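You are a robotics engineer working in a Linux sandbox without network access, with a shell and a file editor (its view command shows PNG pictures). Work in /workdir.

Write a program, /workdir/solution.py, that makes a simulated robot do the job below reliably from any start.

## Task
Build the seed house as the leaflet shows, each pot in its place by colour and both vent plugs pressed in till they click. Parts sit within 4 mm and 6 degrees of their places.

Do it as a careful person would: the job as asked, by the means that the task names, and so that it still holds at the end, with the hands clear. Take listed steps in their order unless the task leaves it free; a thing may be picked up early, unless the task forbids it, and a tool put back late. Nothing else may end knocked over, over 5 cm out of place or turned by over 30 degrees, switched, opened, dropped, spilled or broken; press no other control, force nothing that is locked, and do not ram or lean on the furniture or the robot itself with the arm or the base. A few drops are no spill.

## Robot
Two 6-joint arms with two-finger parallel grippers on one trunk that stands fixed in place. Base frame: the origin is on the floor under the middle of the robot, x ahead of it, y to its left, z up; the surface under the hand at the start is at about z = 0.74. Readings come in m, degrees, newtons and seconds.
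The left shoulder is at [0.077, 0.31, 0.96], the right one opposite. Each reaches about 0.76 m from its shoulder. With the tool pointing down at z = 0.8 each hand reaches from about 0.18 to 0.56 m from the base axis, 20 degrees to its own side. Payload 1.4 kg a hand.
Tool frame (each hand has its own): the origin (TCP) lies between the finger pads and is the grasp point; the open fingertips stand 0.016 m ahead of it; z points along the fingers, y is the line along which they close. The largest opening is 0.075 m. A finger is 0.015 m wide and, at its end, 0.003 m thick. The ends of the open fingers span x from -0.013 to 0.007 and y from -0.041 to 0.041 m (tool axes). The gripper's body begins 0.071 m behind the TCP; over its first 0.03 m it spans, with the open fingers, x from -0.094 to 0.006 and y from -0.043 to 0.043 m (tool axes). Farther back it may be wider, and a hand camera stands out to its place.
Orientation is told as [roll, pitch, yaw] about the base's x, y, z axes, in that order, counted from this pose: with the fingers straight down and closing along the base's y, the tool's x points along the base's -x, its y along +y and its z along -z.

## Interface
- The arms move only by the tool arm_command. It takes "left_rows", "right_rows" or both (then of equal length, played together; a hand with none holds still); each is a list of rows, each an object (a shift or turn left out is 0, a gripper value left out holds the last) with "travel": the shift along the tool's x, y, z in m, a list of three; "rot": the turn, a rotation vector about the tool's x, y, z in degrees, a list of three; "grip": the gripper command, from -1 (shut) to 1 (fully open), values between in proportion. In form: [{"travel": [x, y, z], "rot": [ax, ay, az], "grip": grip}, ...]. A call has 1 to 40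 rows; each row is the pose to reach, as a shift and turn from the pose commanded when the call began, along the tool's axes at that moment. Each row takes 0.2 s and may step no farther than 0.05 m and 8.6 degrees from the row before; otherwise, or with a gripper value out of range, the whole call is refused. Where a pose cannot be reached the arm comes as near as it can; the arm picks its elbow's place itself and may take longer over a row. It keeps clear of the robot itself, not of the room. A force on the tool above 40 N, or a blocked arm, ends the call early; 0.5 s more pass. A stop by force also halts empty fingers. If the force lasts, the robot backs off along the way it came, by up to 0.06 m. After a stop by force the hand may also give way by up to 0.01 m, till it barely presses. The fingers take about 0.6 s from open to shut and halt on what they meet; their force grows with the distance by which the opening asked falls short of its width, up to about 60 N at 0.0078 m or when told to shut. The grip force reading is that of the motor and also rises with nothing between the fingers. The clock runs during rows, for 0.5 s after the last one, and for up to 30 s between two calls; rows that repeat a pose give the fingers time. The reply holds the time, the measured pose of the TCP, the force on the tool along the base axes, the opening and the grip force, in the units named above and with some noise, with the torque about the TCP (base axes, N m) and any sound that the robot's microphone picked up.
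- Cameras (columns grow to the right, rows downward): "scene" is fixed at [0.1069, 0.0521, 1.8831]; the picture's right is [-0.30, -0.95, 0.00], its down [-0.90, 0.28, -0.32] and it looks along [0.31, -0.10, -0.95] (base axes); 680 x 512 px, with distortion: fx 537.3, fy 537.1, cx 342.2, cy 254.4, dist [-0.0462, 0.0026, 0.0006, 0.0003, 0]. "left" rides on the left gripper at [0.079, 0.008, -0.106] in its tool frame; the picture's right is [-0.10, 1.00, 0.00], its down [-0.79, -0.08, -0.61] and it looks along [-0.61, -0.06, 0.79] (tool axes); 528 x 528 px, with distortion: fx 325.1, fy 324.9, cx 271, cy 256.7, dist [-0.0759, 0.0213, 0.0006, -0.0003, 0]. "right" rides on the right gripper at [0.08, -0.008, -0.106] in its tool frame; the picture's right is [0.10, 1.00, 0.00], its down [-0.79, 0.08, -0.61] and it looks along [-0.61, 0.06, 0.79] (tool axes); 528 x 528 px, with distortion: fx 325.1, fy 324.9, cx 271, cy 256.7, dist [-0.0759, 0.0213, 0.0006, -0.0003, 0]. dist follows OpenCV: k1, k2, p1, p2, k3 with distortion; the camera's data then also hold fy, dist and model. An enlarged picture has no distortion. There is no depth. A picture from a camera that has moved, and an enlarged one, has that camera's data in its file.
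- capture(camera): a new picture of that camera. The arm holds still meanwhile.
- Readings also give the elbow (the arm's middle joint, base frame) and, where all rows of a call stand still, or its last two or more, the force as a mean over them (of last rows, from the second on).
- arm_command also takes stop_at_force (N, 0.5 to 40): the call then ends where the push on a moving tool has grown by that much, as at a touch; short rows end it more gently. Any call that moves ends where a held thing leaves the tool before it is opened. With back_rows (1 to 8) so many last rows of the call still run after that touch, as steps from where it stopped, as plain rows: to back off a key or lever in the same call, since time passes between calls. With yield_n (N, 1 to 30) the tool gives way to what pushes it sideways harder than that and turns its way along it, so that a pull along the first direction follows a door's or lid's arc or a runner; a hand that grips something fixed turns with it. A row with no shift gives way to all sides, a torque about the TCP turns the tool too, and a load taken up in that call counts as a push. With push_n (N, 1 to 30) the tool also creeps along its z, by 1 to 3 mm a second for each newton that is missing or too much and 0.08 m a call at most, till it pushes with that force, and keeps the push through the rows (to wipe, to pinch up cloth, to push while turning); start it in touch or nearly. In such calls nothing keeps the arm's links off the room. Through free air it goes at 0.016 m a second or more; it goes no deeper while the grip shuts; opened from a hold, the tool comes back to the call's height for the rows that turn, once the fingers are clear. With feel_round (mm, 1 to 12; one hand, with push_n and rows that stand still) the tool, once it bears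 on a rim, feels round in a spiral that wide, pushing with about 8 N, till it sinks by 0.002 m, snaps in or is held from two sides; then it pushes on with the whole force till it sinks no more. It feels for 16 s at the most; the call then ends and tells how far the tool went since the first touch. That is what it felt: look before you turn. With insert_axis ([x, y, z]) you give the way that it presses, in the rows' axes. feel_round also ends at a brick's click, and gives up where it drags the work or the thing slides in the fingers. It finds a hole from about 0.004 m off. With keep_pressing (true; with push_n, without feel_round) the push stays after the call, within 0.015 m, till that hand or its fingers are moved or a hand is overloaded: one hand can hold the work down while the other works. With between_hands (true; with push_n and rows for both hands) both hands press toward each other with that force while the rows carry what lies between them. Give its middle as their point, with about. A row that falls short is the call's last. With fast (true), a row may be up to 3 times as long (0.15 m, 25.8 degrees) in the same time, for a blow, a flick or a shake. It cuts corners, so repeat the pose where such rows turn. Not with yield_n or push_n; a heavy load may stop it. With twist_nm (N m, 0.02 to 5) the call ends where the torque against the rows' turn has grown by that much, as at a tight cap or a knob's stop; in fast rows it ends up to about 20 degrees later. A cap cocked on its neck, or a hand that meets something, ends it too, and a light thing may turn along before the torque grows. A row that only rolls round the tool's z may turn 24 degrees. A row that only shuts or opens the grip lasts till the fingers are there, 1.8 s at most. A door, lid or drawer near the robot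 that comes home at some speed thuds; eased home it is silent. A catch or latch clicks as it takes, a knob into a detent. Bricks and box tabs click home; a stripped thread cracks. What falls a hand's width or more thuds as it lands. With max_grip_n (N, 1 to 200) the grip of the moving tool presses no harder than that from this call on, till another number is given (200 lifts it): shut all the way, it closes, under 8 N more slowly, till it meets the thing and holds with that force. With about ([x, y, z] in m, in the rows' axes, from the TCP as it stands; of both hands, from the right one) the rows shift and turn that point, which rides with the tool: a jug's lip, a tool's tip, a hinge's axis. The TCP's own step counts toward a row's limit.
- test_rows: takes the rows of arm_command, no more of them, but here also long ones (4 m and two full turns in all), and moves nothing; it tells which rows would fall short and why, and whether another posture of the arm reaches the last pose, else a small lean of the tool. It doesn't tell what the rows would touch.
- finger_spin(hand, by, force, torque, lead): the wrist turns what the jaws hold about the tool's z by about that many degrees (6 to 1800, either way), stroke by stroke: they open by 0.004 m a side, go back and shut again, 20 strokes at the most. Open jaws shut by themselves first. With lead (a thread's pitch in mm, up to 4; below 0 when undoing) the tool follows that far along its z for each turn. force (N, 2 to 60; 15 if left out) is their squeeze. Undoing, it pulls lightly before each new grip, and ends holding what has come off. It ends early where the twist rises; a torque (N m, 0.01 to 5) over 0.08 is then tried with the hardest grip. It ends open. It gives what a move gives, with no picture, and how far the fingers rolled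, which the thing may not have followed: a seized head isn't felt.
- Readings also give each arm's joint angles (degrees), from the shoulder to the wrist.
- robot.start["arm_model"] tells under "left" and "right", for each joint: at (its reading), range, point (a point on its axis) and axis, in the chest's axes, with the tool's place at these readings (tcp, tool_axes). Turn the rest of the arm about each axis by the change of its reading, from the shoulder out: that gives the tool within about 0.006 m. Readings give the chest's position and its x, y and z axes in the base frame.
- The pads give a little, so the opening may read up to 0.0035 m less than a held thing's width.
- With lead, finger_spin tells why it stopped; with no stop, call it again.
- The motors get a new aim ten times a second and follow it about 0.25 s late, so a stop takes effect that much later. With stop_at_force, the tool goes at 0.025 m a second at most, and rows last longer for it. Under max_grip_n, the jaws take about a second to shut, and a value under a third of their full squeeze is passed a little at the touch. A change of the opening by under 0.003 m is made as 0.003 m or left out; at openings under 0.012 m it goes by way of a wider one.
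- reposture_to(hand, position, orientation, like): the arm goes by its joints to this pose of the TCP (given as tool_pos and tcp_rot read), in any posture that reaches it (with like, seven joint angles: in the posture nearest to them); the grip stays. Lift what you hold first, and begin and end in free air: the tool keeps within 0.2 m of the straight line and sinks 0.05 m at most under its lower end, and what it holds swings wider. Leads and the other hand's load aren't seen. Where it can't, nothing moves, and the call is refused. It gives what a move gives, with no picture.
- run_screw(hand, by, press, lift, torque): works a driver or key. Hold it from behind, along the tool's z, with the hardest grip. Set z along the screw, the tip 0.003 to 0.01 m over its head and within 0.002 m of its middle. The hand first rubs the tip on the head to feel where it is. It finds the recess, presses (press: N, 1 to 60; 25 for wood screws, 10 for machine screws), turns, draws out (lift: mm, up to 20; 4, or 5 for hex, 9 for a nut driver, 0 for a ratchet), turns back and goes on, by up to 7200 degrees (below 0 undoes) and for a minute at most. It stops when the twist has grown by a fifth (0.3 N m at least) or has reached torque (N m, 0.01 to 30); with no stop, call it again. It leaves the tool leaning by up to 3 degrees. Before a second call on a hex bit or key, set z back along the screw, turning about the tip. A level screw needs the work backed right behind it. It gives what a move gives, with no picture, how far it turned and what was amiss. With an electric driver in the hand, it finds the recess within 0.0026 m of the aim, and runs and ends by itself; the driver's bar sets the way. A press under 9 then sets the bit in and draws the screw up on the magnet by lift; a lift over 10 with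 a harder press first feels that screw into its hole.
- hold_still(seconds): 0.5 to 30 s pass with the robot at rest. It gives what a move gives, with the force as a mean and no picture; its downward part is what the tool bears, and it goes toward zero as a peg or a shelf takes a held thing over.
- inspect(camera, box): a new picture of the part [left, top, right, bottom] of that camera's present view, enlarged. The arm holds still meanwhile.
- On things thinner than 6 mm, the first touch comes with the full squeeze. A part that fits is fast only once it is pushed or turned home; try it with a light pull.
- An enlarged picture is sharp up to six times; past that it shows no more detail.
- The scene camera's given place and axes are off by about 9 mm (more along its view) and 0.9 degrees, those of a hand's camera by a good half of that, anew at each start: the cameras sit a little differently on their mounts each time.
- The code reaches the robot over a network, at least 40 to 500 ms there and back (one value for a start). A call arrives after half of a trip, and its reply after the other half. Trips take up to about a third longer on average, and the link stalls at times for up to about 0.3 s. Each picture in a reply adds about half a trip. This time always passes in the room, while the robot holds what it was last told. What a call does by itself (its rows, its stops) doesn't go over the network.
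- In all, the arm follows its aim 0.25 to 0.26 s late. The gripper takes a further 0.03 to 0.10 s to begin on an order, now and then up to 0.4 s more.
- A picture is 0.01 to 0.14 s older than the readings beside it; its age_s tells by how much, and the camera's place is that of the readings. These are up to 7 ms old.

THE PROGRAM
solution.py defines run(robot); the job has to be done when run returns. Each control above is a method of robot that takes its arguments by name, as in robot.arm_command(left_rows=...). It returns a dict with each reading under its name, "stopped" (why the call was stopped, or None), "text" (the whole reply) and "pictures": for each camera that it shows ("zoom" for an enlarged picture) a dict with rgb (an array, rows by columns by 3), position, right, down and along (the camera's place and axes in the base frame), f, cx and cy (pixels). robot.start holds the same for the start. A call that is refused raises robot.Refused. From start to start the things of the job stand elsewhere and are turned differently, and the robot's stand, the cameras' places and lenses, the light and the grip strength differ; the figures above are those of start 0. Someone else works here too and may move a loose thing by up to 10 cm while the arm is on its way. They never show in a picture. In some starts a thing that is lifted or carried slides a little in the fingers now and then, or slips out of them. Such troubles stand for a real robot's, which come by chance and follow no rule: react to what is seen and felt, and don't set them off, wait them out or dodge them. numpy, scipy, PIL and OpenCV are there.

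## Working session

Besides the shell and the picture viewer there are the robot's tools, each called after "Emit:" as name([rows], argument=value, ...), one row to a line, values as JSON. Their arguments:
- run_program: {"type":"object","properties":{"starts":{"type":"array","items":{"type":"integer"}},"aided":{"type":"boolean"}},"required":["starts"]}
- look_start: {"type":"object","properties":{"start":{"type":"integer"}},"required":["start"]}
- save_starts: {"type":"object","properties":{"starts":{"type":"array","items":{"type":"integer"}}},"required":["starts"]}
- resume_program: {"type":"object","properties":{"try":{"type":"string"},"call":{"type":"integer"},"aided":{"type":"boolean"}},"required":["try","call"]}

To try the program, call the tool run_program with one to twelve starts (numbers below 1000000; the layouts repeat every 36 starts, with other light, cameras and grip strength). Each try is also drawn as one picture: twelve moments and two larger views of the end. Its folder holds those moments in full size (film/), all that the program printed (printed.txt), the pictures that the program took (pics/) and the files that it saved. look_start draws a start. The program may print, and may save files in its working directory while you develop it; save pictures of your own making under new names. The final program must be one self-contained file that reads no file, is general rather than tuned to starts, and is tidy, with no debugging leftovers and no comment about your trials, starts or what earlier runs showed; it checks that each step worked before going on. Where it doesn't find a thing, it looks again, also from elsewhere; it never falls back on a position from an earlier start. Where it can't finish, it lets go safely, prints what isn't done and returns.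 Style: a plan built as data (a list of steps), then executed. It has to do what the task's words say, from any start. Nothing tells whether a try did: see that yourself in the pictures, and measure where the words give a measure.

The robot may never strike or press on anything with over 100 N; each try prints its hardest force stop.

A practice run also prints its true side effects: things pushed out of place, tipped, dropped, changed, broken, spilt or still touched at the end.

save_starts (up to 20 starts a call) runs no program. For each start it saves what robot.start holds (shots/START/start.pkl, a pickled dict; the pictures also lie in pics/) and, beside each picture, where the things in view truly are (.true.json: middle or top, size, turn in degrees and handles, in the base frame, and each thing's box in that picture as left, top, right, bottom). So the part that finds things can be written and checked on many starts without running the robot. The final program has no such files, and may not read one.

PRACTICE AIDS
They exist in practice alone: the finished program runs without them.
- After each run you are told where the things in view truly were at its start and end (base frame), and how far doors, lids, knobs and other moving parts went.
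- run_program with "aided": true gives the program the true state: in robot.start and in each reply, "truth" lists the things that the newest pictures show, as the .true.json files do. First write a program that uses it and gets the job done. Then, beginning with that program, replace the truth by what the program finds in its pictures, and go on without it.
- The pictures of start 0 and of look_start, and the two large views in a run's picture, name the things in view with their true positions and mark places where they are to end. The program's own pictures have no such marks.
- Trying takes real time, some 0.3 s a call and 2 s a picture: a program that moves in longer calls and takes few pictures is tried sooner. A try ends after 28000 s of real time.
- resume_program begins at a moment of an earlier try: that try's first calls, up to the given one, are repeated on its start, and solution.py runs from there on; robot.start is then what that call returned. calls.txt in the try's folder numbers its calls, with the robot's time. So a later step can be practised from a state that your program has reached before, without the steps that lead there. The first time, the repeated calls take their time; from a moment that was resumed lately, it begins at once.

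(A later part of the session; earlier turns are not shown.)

```bash
cd /workdir && cat src/c_shapes.py src/d_vision.py
```

```text
# ---------------------------------------------------------------- shapes of the parts

def box(size, x=0.0, y=0.0, z=0.0):
    """Planes of a box whose underside is centred on x, y, z."""
    normals = np.vstack([np.eye(3), -np.eye(3)])
    middle = np.array([x, y, z + size[2] / 2])
    return np.c_[normals, normals @ middle + np.abs(normals) @ size / 2]


def hull(points):
    """Planes of the convex solid around some points."""
    return np.unique(ConvexHull(points).equations.round(7), axis=0) * [1, 1, 1, -1]


def placed(solids, pose, grown=0.0):
    normals = [solid[:, :3] @ pose[:3, :3].T for solid in solids]
    return [np.c_[turned, solid[:, 3] + turned @ pose[:3, 3] + grown]
            for solid, turned in zip(solids, normals)]


def stroke(start, end, step):
    """Points and directions along a straight edge, clear of its ends."""
    start, end = np.array(start, float), np.array(end, float)
    length = norm(end - start)
    trim = min(0.001, length / 4)
    count = int((length - 2 * trim) / step) + 1
    along = trim + (length - 2 * trim) * (np.arange(count) + 0.5) / count
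    way = (end - start) / length
    return np.c_[start + np.outer(along, way), np.tile(way, (count, 1))]


def chain(corners, step):
    return np.vstack([stroke(a, b, step) for a, b in zip(corners, corners[1:])])


def outline(corners, step):
    return chain(corners + corners[:1], step)


def rectangle(length, width, x=0.0, y=0.0, z=0.0):
    return [(x + i * length / 2, y + j * width / 2, z)
            for i, j in ((-1, -1), (1, -1), (1, 1), (-1, 1))]


def box_edges(size, step, x=0.0, y=0.0, z=0.0):
    low, high = rectangle(*size[:2], x, y, z), rectangle(*size[:2], x, y, z + size[2])
    return np.vstack([outline(low, step), outline(high, step)]
                     + [stroke(a, b, step) for a, b in zip(low, high)])


def circle(radius, x=0.0, y=0.0, z=0.0, count=28):
    angles = np.arange(count) * 2 * np.pi / count
    cos, sin = np.cos(angles), np.sin(angles)
    return np.c_[x + radius * cos, y + radius * sin, z + 0 * cos, -sin, cos, 0 * cos]


@dataclass
class Shape:
    """A kind of part, in a frame at the middle of its underside."""
    edges: np.ndarray  # rows of a point and a direction
    solids: list       # convex pieces that hide what is behind them
    cones: tuple = ()  # round pieces, whose outlines depend on the eye

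    def seen_edges(self, eye):
        edges = [self.edges]
        for low_radius, high_radius, low, high in self.cones:
            radius = low_radius + (high_radius - low_radius) * (eye[2] - low) / (high - low)
            cos = radius / max(norm(eye[:2]), 1e-6)
            for side in (-1, 1) if abs(cos) < 0.95 else ():
                angle = np.arctan2(eye[1], eye[0]) + side * np.arccos(cos)
                out = np.array([np.cos(angle), np.sin(angle)])
                edges.append(stroke([*low_radius * out, low], [*high_radius * out, high], 0.003))
        return np.vstack(edges)


def joined(parts):
    """One shape from shapes and their poses."""
    edges = [np.c_[apply(pose, shape.edges[:, :3]), shape.edges[:, 3:] @ pose[:3, :3].T]
             for shape, pose in parts]
    return Shape(np.vstack(edges), [s for shape, pose in parts for s in placed(shape.solids, pose)])


def round_shape(cones, circles):
    """From cut cones (lower and upper radius, lower and upper height) and sharp circles."""
    solids = [hull(np.vstack([circle(r0, z=z0, count=16), circle(r1, z=z1, count=16)])[:, :3])
              for r0, r1, z0, z1 in cones]
    return Shape(np.vstack([circle(r, z=z) for r, z in circles]), solids, cones)


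BASE_SIZE = (0.250, 0.190, 0.028)
ROOF_SIZE = (0.238, 0.178, 0.0122)
HANDLE_SIZE = (0.050, 0.014, 0.024)
POST_SIZE = (0.020, 0.020, 0.125)
PANE_THICKNESS, PANE_HEIGHT = 0.003, 0.100
POT_HOLES = [(x, y) for y in (0.032, -0.032) for x in (-0.064, 0.0, 0.064)]
SOCKETS = [(x, y) for y in (0.075, -0.075) for x in (-0.105, 0.105)]
VENTS = [(-0.0675, 0.0), (0.0675, 0.0)]


def base_shape():
    mouth = BASE_SIZE[2] - 0.0009
    edges = [box_edges(BASE_SIZE, 0.007)]
    edges += [circle(0.0198, x, y, mouth, 20) for x, y in POT_HOLES]
    edges += [outline(rectangle(0.0216, 0.0216, x, y, mouth), 0.004) for x, y in SOCKETS]
    return Shape(np.vstack(edges), [box((*BASE_SIZE[:2], mouth))])


def roof_shape():
    top = ROOF_SIZE[2]
    edges = [box_edges(ROOF_SIZE, 0.007)]
    edges += [outline(rectangle(0.208, 0.042, 0, y, top), 0.007) for y in (-0.043, 0.043)]
    edges += [circle(0.013, x, y, top - 0.0003) for x, y in VENTS]
    return Shape(np.vstack(edges), [box((*ROOF_SIZE[:2], top - 0.0004)), box(HANDLE_SIZE, z=top)])


def post_shape():
    half, groove, core, low, high = 0.010, 0.0021, 0.005, 0.0010, POST_SIZE[2] - 0.0010
    section = [(half, -half), (half, -groove), (core, -groove), (core, groove), (half, groove),
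               (half, half)]
    side = np.vstack([stroke((half, y, low), (half, y, high), 0.005) for y in (-groove, groove, half)]
                     + [chain([(x, y, z) for x, y in section], 0.0015) for z in (low, high)])
    rib = box((half - groove, half - groove, high - low), *[(half + groove) / 2] * 2, low)
    quarters = turn('z', np.arange(4) * 90)
    return Shape(np.vstack([np.c_[apply(q, side[:, :3]), apply(q, side[:, 3:])] for q in quarters]),
                 [box((2 * core, 2 * core, high - low), z=low)]
                 + [placed([rib], quarter)[0] for quarter in quarters])


def pane_shape(length):
    end, top, bar, cut = length / 2, PANE_HEIGHT, 0.009, 0.003
    rim = [(cut - end, top), (-end, top - cut), (-end, cut), (cut - end, 0), (end - cut, 0),
           (end, cut), (end, top - cut), (end - cut, top)]
    window = [(bar - end, bar), (end - bar, bar), (end - bar, top - bar), (bar - end, top - bar)]
    faces = (-PANE_THICKNESS / 2, PANE_THICKNESS / 2)
    edges = [outline([(x, y, z) for x, z in corners], 0.005)
             for corners in (rim, window) for y in faces]
    solids = [box((length - 2 * cut, PANE_THICKNESS, bar), z=z) for z in (0, top - bar)]
    solids += [box((bar, PANE_THICKNESS, top - 2 * cut), x, z=cut)
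               for x in (bar / 2 - end, end - bar / 2)]
    return Shape(np.vstack(edges), solids)


def pot_shape():
    return round_shape([(0.0158, 0.0166, 0, 0.002), (0.0166, 0.0205, 0.002, 0.036),
                        (0.022, 0.022, 0.036, 0.046)],
                       [(0.0158, 0), (0.022, 0.036), (0.022, 0.046), (0.0202, 0.046)])


def plug_shape():
    return round_shape([(0.018, 0.018, 0.007, 0.0092), (0.0101, 0.0101, 0.010, 0.0235)],
                       [(0.018, 0.007), (0.017, 0.010), (0.0085, 0.025)])


# A finger, in the tool's axes with y counted outward from its inner face.
FINGER_BACK = [(-0.0355, 0, -0.027), (-0.0251, 0, -0.011), (-0.0174, 0, 0.001), (-0.0093, 0, 0.010),
               (-0.0044, 0, 0.0154)]
FINGER_FRONT = [(0.007, 0.0025, 0.0146), (0.007, 0.0038, 0.007), (0.007, 0.0054, -0.002),
                (0.007, 0.0073, -0.013), (0.007, 0.0132, -0.027)]
FINGER_SLICES = [(0.0152, -0.005, 0.003), (0.001, -0.0174, 0.005), (-0.013, -0.0265, 0.0075),
                 (-0.035, -0.043, 0.016), (-0.050, -0.064, 0.023), (-0.075, -0.094, 0.026)]


def on_fingers(points, opening):
    return [(np.array(points) + [0, opening / 2, 0]) * [1, side, 1] for side in (-1, 1)]


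def finger_shape():
    """The outline of the open fingers as the hand's own camera sees it."""
    fingers = on_fingers(FINGER_BACK + FINGER_FRONT, OPENING)
    return Shape(np.vstack([chain(finger, 0.0016) for finger in fingers]), [])


def gripper_solids(opening):
    slices = [[(x, y, z) for x in (back, 0.007) for y in (0, thick)]
              for z, back, thick in FINGER_SLICES]
    pieces = [piece for i, j in ((0, 2), (2, 4), (4, 5))
              for piece in on_fingers(slices[i] + slices[j], opening)]
    return [hull(piece) for piece in pieces] + [box((0.1, 0.09, 0.045), -0.044, 0, -0.101)]


WRIST_SOLIDS = [box((0.08, 0.08, 0.17), -0.044, 0, -0.27), box((0.11, 0.045, 0.045), 0.05, 0, -0.145)]


def hand_balls(opening):
    """Balls (middle, radius) that trace the fingers, the gripper's body and the camera."""
    z, back, thick = np.array(FINGER_SLICES[::-1]).T
    points = [(x, y, level) for level in (0.015, 0.008, 0.001, -0.008, -0.018, -0.03, -0.042, -0.055)
              for x in np.linspace(np.interp(level, z, back), 0.007, 3 if level > -0.02 else 5)
              for y in (0, np.interp(level, z, thick))]
    fingers = np.vstack(on_fingers(points, opening))
    body = [(x, y, -0.078, 0.022) for x in (-0.08, -0.044, -0.01) for y in (-0.033, 0, 0.033)]
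    stalk = [(x, 0, -0.124, 0.012) for x in (0.005, 0.03, 0.05)] + [(0.077, 0, -0.122, 0.024)]
    wrist = [(-0.044, 0, level, 0.036) for level in (-0.115, -0.145, -0.175)]
    return np.vstack([np.c_[fingers, np.zeros(len(fingers))], body, stalk, wrist])


# ---------------------------------------------------------------- pictures and edge fitting

LINEAR_LIGHT = (np.arange(256, dtype=np.float32) / 255) ** 2.2


class Picture:
    """A picture together with its lens and its camera's pose in the room."""

    def __init__(self, data):
        self.rgb = np.ascontiguousarray(data['rgb'], np.uint8)
        self.size = np.array(self.rgb.shape[1::-1])
        self.focal = np.array([data['f'], data.get('fy', data['f'])])
        self.middle = np.array([data['cx'], data['cy']])
        self.lens = np.array(data.get('dist', np.zeros(5)), float)
        self.pose = shift(*data['position'])
        axes = np.array([data['right'], data['down'], data['along']]).T
        self.pose[:3, :3] = Rotation.from_matrix(axes).as_matrix()
        self.doubt = np.zeros((6, 6))
        self.blinds = []
        self.maps = {}

    def move(self, correction):
        self.pose, self.blinds = correction @ self.pose, placed(self.blinds, correction)

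    def project(self, points):
        """Pixels of points in the room; what the lens cannot see lands far outside."""
        local = apply(inverse(self.pose), points)
        flat = local[..., :2] / np.maximum(local[..., 2:], 1e-6)
        square = (flat ** 2).sum(-1, keepdims=True)
        k1, k2, p1, p2, _ = self.lens
        skew = np.array([p2, p1])
        bent = flat * (1 + k1 * square + k2 * square ** 2 + 2 * (flat @ skew)[..., None])
        return np.where(square < 2.5, (bent + square * skew) * self.focal + self.middle, -1e4)

    def rays(self, pixels):
        matrix = np.diag([*self.focal, 1])
        matrix[:2, 2] = self.middle
        flat = cv2.undistortPoints(np.array(pixels, float).reshape(-1, 1, 2), matrix, self.lens)
        return np.c_[flat[:, 0], np.ones(len(flat))] @ self.pose[:3, :3].T

    def covers(self, pixels, margin=3):
        return ((pixels > margin) & (pixels < self.size - 1 - margin)).all(-1)

    def edge_strength(self, pixels, layers, blur):
        """How strong the edges near these pixels are, in one of eight directions each."""
        scale = max(1, int(blur / 1.4))
        if blur not in self.maps:
            image = self.rgb.astype(np.float32)
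            light = image.mean(2, keepdims=True)
            tones = np.dstack([0.8 * (image - light), light]) / np.sqrt(light + 12)
            tones = cv2.GaussianBlur(tones, (0, 0), max(0.7, blur / 2.5))
            right, down = (cv2.Sobel(tones, -1, i, 1 - i) * max(1, blur / 2.5) for i in (1, 0))
            rr, rd, dd = (right * right).sum(2), (right * down).sum(2), (down * down).sum(2)
            strength, angle = (rr + dd) / (rr + dd + 6), np.arctan2(2 * rd, rr - dd)
            maps = [strength * np.exp(3 * np.cos(angle - np.float32(k * np.pi / 4)) - 3)
                    for k in range(8)]
            maps = np.array([cv2.GaussianBlur(m, (0, 0), blur * 0.8)[::scale, ::scale]
                             for m in maps])
            self.maps[blur] = (maps - 0.7 * maps.mean(0)).astype(np.float16)
        maps = self.maps[blur]
        cells = np.clip(np.round(pixels / scale), 0, np.array(maps.shape[:0:-1]) - 1).astype(int)
        return maps[layers, cells[..., 1], cells[..., 0]] * self.covers(pixels).astype(float)


def sample(image, pixels, method=cv2.INTER_LINEAR):
    pixels = pixels.astype(np.float32)
    return cv2.remap(image, pixels[..., 0], pixels[..., 1], method,
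                     borderMode=cv2.BORDER_REPLICATE)


def hidden(eye, points, solids):
    """Which of the points the solids hide from the eye."""
    result = np.zeros(len(points), bool)
    for solid in solids:
        room = solid[:, 3] - solid[:, :3] @ eye
        rate = (points - eye) @ solid[:, :3].T
        cross = room / np.where(np.abs(rate) < 1e-12, 1e-12, rate)
        enter = np.where(rate < -1e-12, cross, 0).max(1)
        leave = np.where(rate >= -1e-12, cross, 1).min(1)
        result |= (np.maximum(enter, 0) < np.minimum(leave, 1))
    return result


def visible_edges(picture, shape, pose, blinds, margin=3):
    eye = picture.pose[:3, 3]
    edges = shape.seen_edges(apply(inverse(pose), eye))
    edges = edges[picture.covers(picture.project(apply(pose, edges[:, :3])), margin)]
    solids = [*placed(shape.solids, pose, -0.0001), *picture.blinds, *blinds]
    return edges[~hidden(eye, apply(pose, edges[:, :3]), solids)]


def edge_motion(picture, pose, edges):
    """Pixels of edge points, their normals, and how a twist moves them along those."""
    pixels = picture.project(apply(pose, edges[:, :3]))
    along = unit(picture.project(apply(pose, edges[:, :3] + 1e-5 * edges[:, 3:])) - pixels)
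    normals = along[:, ::-1] * [-1, 1]
    moved = picture.project(apply(pose @ twist(1e-6 * np.eye(6)), edges[:, :3]))
    return pixels, normals, 1e6 * ((moved - pixels) * normals).sum(-1).T


def edge_offsets(picture, pixels, normals, reach):
    """How far along its normal each pixel lies from the likeliest edge, and how clear that is."""
    steps = np.arange(-reach - 2, reach + 2.01, 0.5)
    lines = pixels[:, None] + steps[:, None] * normals[:, None]
    beside = normals[:, None, ::-1] * [-1, 1]
    linear = LINEAR_LIGHT[picture.rgb]
    profile = sum(sample(linear, lines + k * beside, cv2.INTER_CUBIC) for k in (-1, 0, 1)) / 3
    change = norm(profile[:, 3:] - profile[:, :-3])
    level = np.maximum(profile[:, 4:-1] + profile[:, 1:-4], 0).mean(2) / 2
    steps = (steps[3:] + steps[:-3])[1:-1] / 2
    before, here, after = change[:, :-2], change[:, 1:-1], change[:, 2:]
    clear = here ** 2 / (here ** 2 + 0.015 * (level + 0.006) ** 1.5)
    clear *= (here >= before) & (here > after)
    rows, peak = np.arange(len(pixels)), np.argmax(clear * np.exp(-(steps / reach) ** 2), 1)
    before, here, after = before[rows, peak], here[rows, peak], after[rows, peak]
    between = (before - after) / np.minimum(before - 2 * here + after, -1e-6) / 4
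    return steps[peak] + np.clip(between, -0.25, 0.25), clear[rows, peak]


@dataclass
class Fit:
    pose: np.ndarray
    information: np.ndarray  # what the edges alone tell about a twist of the pose
    agreement: float         # share of the visible edge points that lie on an edge
    points: int


def search_pose(picture, shape, pose, doubt, blinds, random):
    """Anneals a swarm of poses drawn from the doubt onto the picture's edges."""
    edges = visible_edges(picture, shape, pose, blinds, margin=-20)
    if len(edges) < 12:
        return pose
    edges = edges[random.permutation(len(edges))[:160]]
    _, normals, motion = edge_motion(picture, pose, edges)
    layers = np.round(np.arctan2(normals[:, 1], normals[:, 0]) * 8 / np.pi).astype(int) % 8
    root = np.linalg.cholesky(doubt + 1e-12 * np.eye(6))
    sizes, axes = np.linalg.eigh(root.T @ motion.T @ motion @ root / len(edges))
    root, sizes = root @ axes, np.sqrt(np.maximum(sizes, 1e-6))
    swarm = random.normal(size=(2500 if sizes[-1] > 5 else 600, 6))
    for blur in [blur for blur in (8, 5, 3, 2, 1.3, 1) if blur < max(sizes[-1] / 1.5, 1.5)]:
        for _ in range(2):
            pixels = picture.project(apply(pose @ twist(swarm @ root.T), edges[:, :3]))
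            score = picture.edge_strength(pixels, layers, blur).mean(1)
            score = score / max(score.max(), 1e-3) - 0.008 * (swarm ** 2).sum(1)
            best = swarm[np.argsort(-score)[:40]]
            jitter = random.normal(size=(12, 40, 6)) * np.minimum(0.45 * blur / sizes, 0.4)
            swarm = np.vstack([best, *(best + jitter)])
    return pose @ twist(root @ swarm[0])


def fit_pose(pictures, shape, guess, doubt, blinds=()):
    """Fits a shape to pictures taken from one place, starting from a doubtful guess."""
    pose = search_pose(pictures[0], shape, guess, doubt, blinds, np.random.default_rng(0))
    prior = np.linalg.inv(doubt + 1e-12 * np.eye(6))
    for reach in (3, 3, 2, 2, 1.5, 1.5):
        if reach > 1.5:
            seen = [visible_edges(picture, shape, pose, blinds) for picture in pictures]
        if sum(map(len, seen)) < 12:
            return Fit(guess, np.zeros((6, 6)), 0.0, 0)
        rows = []
        for picture, edges in zip(pictures, seen):
            if len(edges):
                pixels, normals, motion = edge_motion(picture, pose, edges)
                zoom = (picture.focal[0] / pictures[0].focal[0]) ** 0.6
                offsets, clear = edge_offsets(picture, pixels, normals, round(2 * reach * zoom) / 2)
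                rows.append(np.c_[motion / zoom, offsets / zoom, clear])
        rows = np.vstack(rows)
        motion, offsets, clear = rows[:, :6], rows[:, 6], rows[:, 7]
        away, step = untwist(inverse(guess) @ pose), np.zeros(6)
        for _ in range(4):
            weights = clear / (1 + ((offsets - motion @ step) / (0.25 * reach)) ** 2) ** 2
            information = motion.T * weights @ motion / 0.7 ** 2
            pull = motion.T @ (weights * offsets) / 0.7 ** 2 - prior @ away
            step = np.linalg.solve(information + prior, pull)
        pose = pose @ twist(step)
    good = (np.abs(offsets - motion @ step) < 0.7) & (clear > 0.4)
    return Fit(pose, information, good.mean(), len(good))
```

```bash
cd /workdir && cat src/e_arm.py
```

```text
# ---------------------------------------------------------------- one arm: calibration and motion

CAMERA_MOUNT = {'left': twist([0.0794, 0.0078, -0.1063, -0.4965, -0.5476, 1.6028]),
                'right': twist([0.0795, -0.0078, -0.1068, -0.5336, -0.4838, 1.4161])}
# Joint zeros (6), sag of shoulder and elbow (2), play of the swing joint (1), camera mount (6).
ERROR_MEAN = np.r_[np.zeros(6), 0.1, 0.3, -0.19, np.zeros(6)]
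ERROR_SPREAD = np.r_[1, 1, 1.2, 2.5, 2, 3, 0.06, 0.3, 0.05, 0.003, 0.003, 0.0056, [0.005] * 3]
JOINT_NOISE = np.array([0.06, 0.06, 0.06, 0.08, 0.08, 0.08])


def true_joints(errors, read, lead=0.0):
    """Where the joints are when they read so; lead (-1 to 1) is the way the swing last went."""
    joints = read + errors[:6]
    joints[..., 0] += errors[8] * lead
    joints[..., 1:3] += errors[6:8] * (gravity_load(read) - [8.5, 5.2])
    return joints


def stride(first, second):
    """Distance and angle between poses."""
    step = untwist(inverse(first) @ second)
    return norm(step[..., :3]), np.degrees(norm(step[..., 3:]))


class Arm:
    """Moves and looks in true room coordinates, learning its own errors from a landmark."""

    def __init__(self, robot, side):
        self.robot, self.side = robot, side
        self.errors, self.error_doubt = ERROR_MEAN.copy(), np.diag(ERROR_SPREAD ** 2)
        self.prior, self.prior_root = self.errors.copy(), np.diag(ERROR_SPREAD)
        self.sightings = []
        self.load, self.in_hand, self.lead = None, None, 0.0
        self.note(robot.start)
        self.aim = self.read.copy()

    def note(self, reply):
        tool = shift(*reply[f'{self.side}_tool_pos'])
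        tool[:3, :3] = Rotation.from_euler('xyz', reply[f'{self.side}_tcp_rot'], True).as_matrix()
        self.read = backward(self.side, tool @ DOWN)
        self.opening = reply[f'{self.side}_grip_width']
        self.reply = reply

    @property
    def mount(self):
        return CAMERA_MOUNT[self.side] @ twist(self.errors[9:])

    @property
    def joints(self):
        return true_joints(self.errors, self.read, self.lead)

    @property
    def tool(self):
        return forward(self.side, self.joints)

    def readings_for(self, joints):
        read = joints - self.errors[:6]
        for _ in range(2):
            read = read + joints - true_joints(self.errors, read)
        return read

    def camera(self, errors, read, lead):
        tool = forward(self.side, true_joints(errors, read, lead))
        return tool @ CAMERA_MOUNT[self.side] @ twist(errors[9:])

    def camera_motion(self, read, lead):
        """How the camera's pose changes with each of the errors."""
        pose = self.camera(self.errors, read, lead)
        moved = [self.camera(self.errors + step, read, lead) for step in 1e-5 * np.eye(15)]
        return 1e5 * untwist(inverse(pose) @ np.array(moved)).T

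    def look(self, region=None):
        """A picture from the hand, or an enlarged region of it."""
        if region is None:
            picture = Picture(self.robot.capture(camera=self.side)['pictures'][self.side])
            self.read = backward(self.side, picture.pose @ inverse(CAMERA_MOUNT[self.side]))
        else:
            reply = self.robot.inspect(camera=self.side, box=[float(edge) for edge in region])
            picture = Picture(reply['pictures']['zoom'])
        tool = forward(self.side, self.read)
        picture.pose = inverse(tool @ CAMERA_MOUNT[self.side]) @ picture.pose
        lead = self.lead
        picture.pose = self.camera(self.errors, self.read, lead) @ picture.pose
        motion = self.camera_motion(self.read, lead)
        picture.doubt = (motion @ self.error_doubt @ motion.T
                         + motion[:, :6] * JOINT_NOISE ** 2 @ motion[:, :6].T)
        picture.blinds = placed(gripper_solids(self.opening), self.tool, 0.0015)
        return picture

    def solids(self):
        """What of this arm may hide things from the other hand's camera."""
        frames = link_frames(self.side, self.joints)
        return (placed(gripper_solids(self.opening) + WRIST_SOLIDS, frames[-1], 0.003)
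                + placed([box((FOREARM + 0.12, 0.08, 0.09), FOREARM / 2, 0, 0.015)], frames[2]))

    def find_fingers(self, picture):
        """Learns how the camera sits on the hand from the open fingers in its picture."""
        picture.pose, picture.blinds = CAMERA_MOUNT[self.side], []
        carry = adjoint(picture.pose)
        doubt = np.diag(ERROR_SPREAD[9:] ** 2)
        fit = fit_pose([picture], finger_shape(), np.eye(4), carry @ doubt @ carry.T)
        if fit.agreement < 0.6:
            return False
        doubt = np.linalg.inv(carry.T @ fit.information @ carry + np.linalg.inv(doubt))
        self.prior[9:] = untwist(inverse(picture.pose) @ inverse(fit.pose) @ picture.pose)
        self.prior_root[9:, 9:] = np.linalg.cholesky(doubt + spread(0.0004, 0.0005, 0.1, 0.1))
        self.errors, self.error_doubt = self.prior.copy(), self.prior_root @ self.prior_root.T
        return True

    def sight(self, picture, fit, landmark):
        """Notes how a numbered landmark that stands on the table was seen."""
        lead = self.lead
        seen = inverse(picture.pose) @ fit.pose
        motion = adjoint(inverse(seen)) @ self.camera_motion(self.read, lead)[:, :6]
        doubt = (np.linalg.inv(fit.information) * 2 + motion * JOINT_NOISE ** 2 @ motion.T
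                 + spread(0.0001, 0.0003, 0.1, 0.03))
        weight = np.linalg.inv(np.linalg.cholesky(doubt))
        self.sightings.append((self.read, lead, seen, weight, landmark))

    def reset_aim(self):
        """Makes the robot's commanded pose a known one, right where the hand is."""
        tool = forward(self.side, self.read)
        angles = Rotation.from_matrix((tool @ DOWN)[:3, :3]).as_euler('xyz', True)
        self.aim = self.read.copy()
        self.note(self.robot.reposture_to(hand=self.side, position=tool[:3, 3].tolist(),
                                          orientation=angles.tolist()))

    def send(self, aims, opening=None, **options):
        """Plays joint aims as rows, one each 0.2 s; tells whether the robot got through them."""
        aims = np.vstack([self.aim, aims])
        swing = self.read[0]
        for aim in aims[1:, 0]:
            moved = np.clip(0, aim - swing - FRICTION_LAG[0], aim - swing + FRICTION_LAG[0])
            swing, self.lead = swing + moved, np.clip(self.lead - moved / ERROR_MEAN[8], -1, 1)
        poses = forward(self.side, aims)
        far, angle = stride(poses[:-1], poses[1:])
        pieces = np.ceil(np.maximum(far / 0.047, angle / 8.1) + 1e-9).astype(int)
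        aims = np.vstack([np.linspace(a, b, n + 1)[1:] for a, b, n in zip(aims, aims[1:], pieces)])
        grip = {} if opening is None else {'grip': float(np.clip(2 * opening / OPENING - 1, -1, 1))}
        for chunk in np.array_split(aims, (len(aims) + 39) // 40):
            steps = untwist(inverse(forward(self.side, self.aim)) @ forward(self.side, chunk))
            rows = [{'travel': step[:3].tolist(), 'rot': np.degrees(step[3:]).tolist(), **grip}
                    for step in steps]
            self.note(self.robot.arm_command(**{f'{self.side}_rows': rows}, **options))
            self.aim = chunk[-1]
            if self.reply['stopped']:
                self.aim = self.read.copy()
                return False
        return True

    def paced(self, path, speed):
        """Joint angles along a path, one set per row, easing in and out."""
        poses = forward(self.side, path)
        far, angle = stride(poses[:-1], poses[1:])
        cost = np.r_[0, np.cumsum(np.maximum(far, angle * 0.0045) + 1e-9)]
        count = int(cost[-1] / (0.2 * speed)) + 2
        time = np.arange(1, count + 1) / count
        along = cost[-1] * (time - 0.05 * np.sin(2 * np.pi * time))
        return np.stack([np.interp(along, cost, joint) for joint in path.T], 1)

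    def leading(self, joints):
        """Aims that run ahead of the wanted joint angles by the lag that friction causes."""
        reads, last = self.readings_for(joints), self.readings_for(self.joints)
        lead, aims = np.clip((self.aim - self.read) / FRICTION_LAG, -1, 1), []
        for read in reads:
            lead, last = np.clip(lead + (read - last) / 0.12, -1, 1), read
            aims.append(read + lead * (FRICTION_LAG - self.errors[8] * np.eye(6)[0]))
        return np.array(aims)

    def follow(self, paths, speed=0.16, opening=None, rest=1):
        """Runs along joint paths, pausing between them."""
        rows = [self.paced(path, speed) for path in paths]
        joints = np.vstack([part for leg in rows for part in (leg, leg[-1:])] + [rows[-1][-1]] * rest)
        return self.send(self.leading(joints), opening)

    def line(self, start, end):
        """Joint path that takes the tool straight from one pose to another."""
        steps = np.linspace(0, 1, 21)[:, None] * untwist(inverse(start) @ end)
        return backward(self.side, start @ twist(steps))

    def set_fingers(self, opening, **options):
        return self.send([self.aim] * 2, opening, **options)


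def calibrate(arms):
    """Refits the arms' errors to all their sightings; returns the landmarks' poses."""
    arms = [arm for arm in arms if arm.sightings]
    data = [[np.array(column) for column in zip(*arm.sightings)] for arm in arms]
    weights, marks = (np.concatenate([columns[i] for columns in data]) for i in (3, 4))
    marks, first, which = np.unique(marks, return_index=True, return_inverse=True)
    count = 15 * len(arms)

    def seen_poses(values):
        return np.concatenate([
            arm.camera(arm.prior + arm.prior_root @ own, read, lead) @ seen
            for arm, own, (read, lead, seen, _, _) in zip(arms, values[:count].reshape(-1, 15), data)])

    def landmarks(values):
        return standing(*(values[count:].reshape(-1, 3) * [0.01, 0.01, 1]).T)

    def misfit(values):
        off = untwist(inverse(landmarks(values)[which]) @ seen_poses(values))
        off = (weights @ off[..., None])[..., 0]
        return np.r_[(off / (1 + norm(off)[:, None] ** 2 / 30) ** 0.3).ravel(), values[:count]]

    start = np.concatenate([np.linalg.solve(arm.prior_root, arm.errors - arm.prior) for arm in arms])
    poses = seen_poses(start)[first]
    start = np.r_[start, np.c_[poses[:, :2, 3] / 0.01, heading(poses)].ravel()]
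    result = least_squares(misfit, start, method='lm', max_nfev=25 * len(start))
    doubt = np.linalg.inv(result.jac.T @ result.jac)
    for index, arm in enumerate(arms):
        own = slice(15 * index, 15 * index + 15)
        arm.errors = arm.prior + arm.prior_root @ result.x[own]
        arm.error_doubt = arm.prior_root @ doubt[own, own] @ arm.prior_root.T
    return dict(zip(marks.tolist(), landmarks(result.x)))
```

```bash
cd /workdir && cat src/f_world.py
```

```text
# ---------------------------------------------------------------- kinds of parts, and the table

@dataclass
class Block:
    """A box, with rounded upright edges, that the arms keep away from."""
    size: tuple
    z: float = 0.0
    rounding: float = 0.0

    def distance(self, points):
        beyond = np.abs(points - [0, 0, self.z + self.size[2] / 2]) - np.array(self.size) / 2
        x, y, z = beyond[..., 0] + self.rounding, beyond[..., 1] + self.rounding, beyond[..., 2]
        flat = np.hypot(np.maximum(x, 0), np.maximum(y, 0)) + np.minimum(np.maximum(x, y), 0)
        flat -= self.rounding
        return np.hypot(np.maximum(flat, 0), np.maximum(z, 0)) + np.minimum(np.maximum(flat, z), 0)

    def balls(self):
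        if self.rounding:
            points = np.vstack([circle(self.rounding, z=self.z + z, count=10)
                                for z in (0, self.size[2])])
        else:
            points = np.vstack([box_edges(self.size, 0.022, z=self.z)[:, :3]] + [
                rectangle(*self.size[:2], z=self.z + z) for z in (0, self.size[2])])
        return np.c_[points[:, :3], np.zeros(len(points))]


@dataclass
class Kind:
    name: str
    shape: Shape
    blocks: list
    turns: int = 1         # it looks the same after a full turn divided by this
    width: float = 0.0     # between the fingers that hold it
    opening: float = 0.0   # of the fingers that come to it or leave it
    grips: np.ndarray = field(default_factory=lambda: np.zeros((0, 4, 4)))

    @property
    def round(self):
        return self.turns > 4

    def alike(self, pose):
        """All poses in which the part would look as it does in this one."""
        return pose @ turn('z', np.arange(self.turns) * 360 / self.turns)

    def balls(self):
        return np.vstack([block.balls() for block in self.blocks])

    def gripped_at(self, points, leans):
        """Adds the grips at these points, leaning along the fingers' faces, that fit the part."""
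        grips = np.concatenate([self.alike(np.eye(4)) @ shift(*point) @ turn('y', -lean) @ DOWN
                                for point in points for lean in leans])
        balls = hand_balls(self.opening)
        room = np.min([block.distance(apply(grips, balls[:, :3])) - balls[:, 3]
                       for block in self.blocks], (0, 2))
        self.grips = np.concatenate([self.grips, grips[room > 0.0015]])
        return self


def pane_kind(name, length):
    offsets = np.arange(-3, 4) * (length / 2 - 0.045) / 3
    kind = Kind(name, pane_shape(length), [Block((length, PANE_THICKNESS, PANE_HEIGHT))], 2,
                PANE_THICKNESS, 0.022)
    return kind.gripped_at([(x, 0, PANE_HEIGHT - 0.012) for x in offsets], range(-30, 46, 5))


BASE = Kind('base', base_shape(), [Block(BASE_SIZE)], 2, 0.0244, 0.046)
POT = Kind('pot', pot_shape(), [Block((0.044, 0.044, 0.046), 0, 0.022)], 24, 0.044, 0.062
           ).gripped_at([(0, 0, 0.039)], range(-10, 61, 5))
POST = Kind('post', post_shape(), [Block(POST_SIZE)], 4, 0.020, 0.040
            ).gripped_at([(0, 0, 0.105)], range(-20, 51, 5))
LONG_PANE, SHORT_PANE = pane_kind('long pane', 0.198), pane_kind('short pane', 0.138)
ROOF = Kind('roof', roof_shape(), [Block(ROOF_SIZE), Block(HANDLE_SIZE, ROOF_SIZE[2])], 2,
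            HANDLE_SIZE[1], 0.040).gripped_at([(0, 0, 0.0315)], range(-20, 46, 5))
PLUG = Kind('plug', plug_shape(), [Block((0.036, 0.036, 0.010), 0, 0.018),
                                   Block((0.020, 0.020, 0.015), 0.010, 0.010)], 24, 0.020, 0.038
            ).gripped_at([(0, 0, 0.029)], range(-10, 21, 5)
                         ).gripped_at([(-0.006, 0, 0.0275)], range(25, 51, 5))


GOOD_FIT = 0.5


def fixture(name, size):
    return Kind(name, Shape(box_edges(size, 0.007), [box(size)]), [Block(size)])


@dataclass(eq=False)
class Thing:
    kind: Kind
    pose: np.ndarray
    colour: str = ''
    built_in: bool = False

    def __str__(self):
        return f'{self.colour} {self.kind.name}'.strip()

    def distance(self, points):
        local = apply(inverse(self.pose), points)
        return np.min([block.distance(local) for block in self.kind.blocks], 0)


def arm_balls(side, joints, opening, carried=None):
    """Middles and radii of balls over the forearm, the hand and what it carries."""
    frames = link_frames(side, joints)
    hand = hand_balls(opening) if carried is None else np.vstack([hand_balls(opening), carried])
    fore = [(x, 0, ELBOW_RISE) for x in np.linspace(0.03, FOREARM + 0.01, 7)] + [(0, 0, 0)]
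    middles = np.concatenate([apply(frames[-1], hand[:, :3]), apply(frames[2], fore),
                              apply(frames[3], [(0.03, 0, 0), (0.07, 0, 0.03)])], -2)
    return middles, np.r_[hand[:, 3], [0.042] * 10]


class World:
    """What is known about the things on the table, and how to move the arms among them."""

    def __init__(self, robot):
        self.robot = robot
        self.arms = {side: Arm(robot, side) for side in SIDE}
        self.things = [Thing(fixture('trunk', (0.2, 0.4, 0.8)), standing(0, 0, z=0.5))]
        self.random = np.random.default_rng(0)

    def all(self, kind):
        return [thing for thing in self.things if thing.kind is kind]

    def other(self, arm):
        return self.arms['left' if arm.side == 'right' else 'right']

    def resting(self, but=()):
        held = [arm.load for arm in self.arms.values()]
        return [thing for thing in self.things if thing not in held and thing not in but]

    def carried_balls(self, arm):
        if arm.load is not None:
            balls = arm.load.kind.balls()
            return np.c_[apply(arm.in_hand, balls[:, :3]), balls[:, 3]]

    def clearance(self, arm, joints, opening, carried=None, but=(), partner=True):
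        """Least distance from the arm to anything else, for each set of joint angles."""
        middles, radii = arm_balls(arm.side, joints.reshape(-1, 6), opening, carried)
        room = np.minimum((middles[..., 2] - radii).min(1) - TABLE, 0.06)
        for thing in self.resting(but):
            near = np.flatnonzero((thing.distance(middles[:, ::6]) - radii[::6]).min(1) < 0.11)
            room[near] = np.minimum(room[near], (thing.distance(middles[near]) - radii).min(1))
        if partner:
            other = self.other(arm)
            theirs, sizes = arm_balls(other.side, other.joints, other.opening,
                                      self.carried_balls(other))
            gaps = norm(middles[:, :, None][:, radii > 0] - theirs[sizes > 0])
            gaps = gaps - radii[radii > 0, None] - sizes[sizes > 0]
            room = np.minimum(room, gaps.min((1, 2)) - 0.04)
        return room.reshape(joints.shape[:-1])

    def route(self, arm, goal, opening):
        """Straight joint paths, by way of at most two corners, that keep clear of everything."""
        start, carried = arm.joints, self.carried_balls(arm)
        ends = self.clearance(arm, np.array([start, goal]), opening, carried)

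        def leg(first, second):
            count = int(np.abs(second - first) @ [0.5, 0.5, 0.4, 0.3, 0.3, 0.15] / 1.2) + 3
            return np.linspace(first, second, count)

        def safe(path):
            tips = forward(arm.side, path)[:, :3, 3]
            wanted = np.min([end + 0.2 * norm(tips - forward(arm.side, joints)[:3, 3]) - 0.003
                             for end, joints in zip(ends, (start, goal))], 0)
            return all((self.clearance(arm, path[first::4], opening, carried)
                        > np.minimum(wanted, 0.022)[first::4]).all()
                       for first in range(min(4, len(path))))

        def raised(joints, height):
            pose = shift(z=height) @ forward(arm.side, joints)
            options = backward(arm.side, np.array([
                shift(*(-back * unit((pose[:3, 3] - shoulder(arm.side)) * [1, 1, 0]))) @ pose
                for back in (0, 0.03, 0.06, 0.1)]))
            return np.clip(options[np.argmax(options[:, 2] > 30)], JOINT_LOW + 5, JOINT_HIGH - 5)

        ways = [[]]
        for height in (0.04, 0.08, 0.13, 0.19):
            up, over = raised(start, height), raised(goal, height)
            ways += [[up], [over], [raised((start + goal) / 2, height)], [up, over]]
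        for _ in range(60):
            ways.append([np.clip(raised(end, self.random.uniform(0.02, 0.2))
                                 + self.random.normal(size=6) * 10, JOINT_LOW + 5, JOINT_HIGH - 5)
                         for end in (start, goal)])
        for way in ways:
            corners = [start, *way, goal]
            legs = [leg(a, b) for a, b in zip(corners, corners[1:])]
            if all(safe(path) for path in legs):
                return legs
        raise Trouble(f'the {arm.side} arm finds no free way')

    def travel(self, arm, goal, opening=None):
        """Takes the arm to these joint angles through free air."""
        legs = self.route(arm, goal, max(opening or 0, arm.opening))
        if not arm.follow(legs, opening=opening, rest=2):
            raise Trouble(f'the {arm.side} arm was stopped on its way')

    def blinds(self, but):
        """Solids of all things but some."""
        return [solid for thing in self.things if thing not in but
                for solid in placed(thing.kind.shape.solids, thing.pose, 0.001)]

    def look(self, arm, close_ups=()):
        """A picture from the hand, followed by enlargements around groups of points."""
        pictures = [arm.look()]
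        for points in close_ups:
            pixels = pictures[0].project(points)
            half = np.clip(np.ptp(pixels, axis=0).max() / 2 + 12, 48, 200)
            middle = np.clip((pixels.min(0) + pixels.max(0)) / 2, half, pictures[0].size - 1 - half)
            pictures.append(arm.look([*middle - half, *middle + half]))
        other = self.other(arm)
        for picture in pictures:
            picture.blinds += other.solids()
        for holder in (arm, other):
            if holder.load:
                holder.load.pose = holder.tool @ holder.in_hand
        return pictures

    def measure(self, thing, pictures, doubt, guess=None):
        """Fits a thing where it is believed to be, allowing for the camera's own error."""
        guess = thing.pose if guess is None else guess
        carry = adjoint(inverse(guess) @ pictures[0].pose)
        doubt = doubt + carry @ pictures[0].doubt @ carry.T
        if thing.kind.round:
            doubt = doubt * np.outer(*[[1, 1, 1, 1, 1, 0]] * 2)
        return fit_pose(pictures, thing.kind.shape, guess, doubt, self.blinds([thing]))

    def register(self, pictures, marks, doubt):
        """Corrects the pictures' pose by things that are taken to be where they are believed."""
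        origin = marks[0].pose
        shape = joined([(mark.kind.shape, inverse(origin) @ mark.pose) for mark in marks])
        carry = adjoint(inverse(origin) @ pictures[0].pose)
        doubt = doubt + carry @ pictures[0].doubt @ carry.T
        fit = fit_pose(pictures, shape, origin, doubt, self.blinds(marks))
        dbg('register', None, pictures, Thing(Kind('house', shape, []), origin), fit, origin)
        if fit.agreement < GOOD_FIT:
            return False
        carry = np.linalg.inv(carry)
        doubt = carry @ np.linalg.inv(np.linalg.inv(doubt) + fit.information) @ carry.T
        for picture in pictures:
            picture.move(origin @ inverse(fit.pose))
            picture.doubt = doubt
        return True

    def viewpoints(self, arm, points, near, far, lowest=20, highest=80):
        """Joint angles from which the hand's camera has all these points above its fingers."""
        count, middle = 6000, points.mean(0)
        low = [0, 90 - highest, 0, -25, -30, near]
        around, down, spin, sideways, upward, distance = self.random.uniform(
            low, [360, 90 - lowest, 360, 25, -5, far], (count, 6)).T
        cameras = (shift(*middle) @ turn('z', around) @ turn('y', 180 + down) @ shift(z=-distance)
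                   @ turn('z', spin) @ turn('x', upward) @ turn('y', sideways * 0.6))
        local = apply(inverse(cameras), points)
        right, below = local[..., 0] / local[..., 2], local[..., 1] / local[..., 2]
        framed = (np.abs(right) < 0.68) & (below > -0.68) & (below < 0.5 * np.abs(right) - 0.16)
        joints = backward(arm.side, cameras[framed.all(1)] @ inverse(arm.mount))
        return joints[joint_room(arm.readings_for(joints)) > 8]
```

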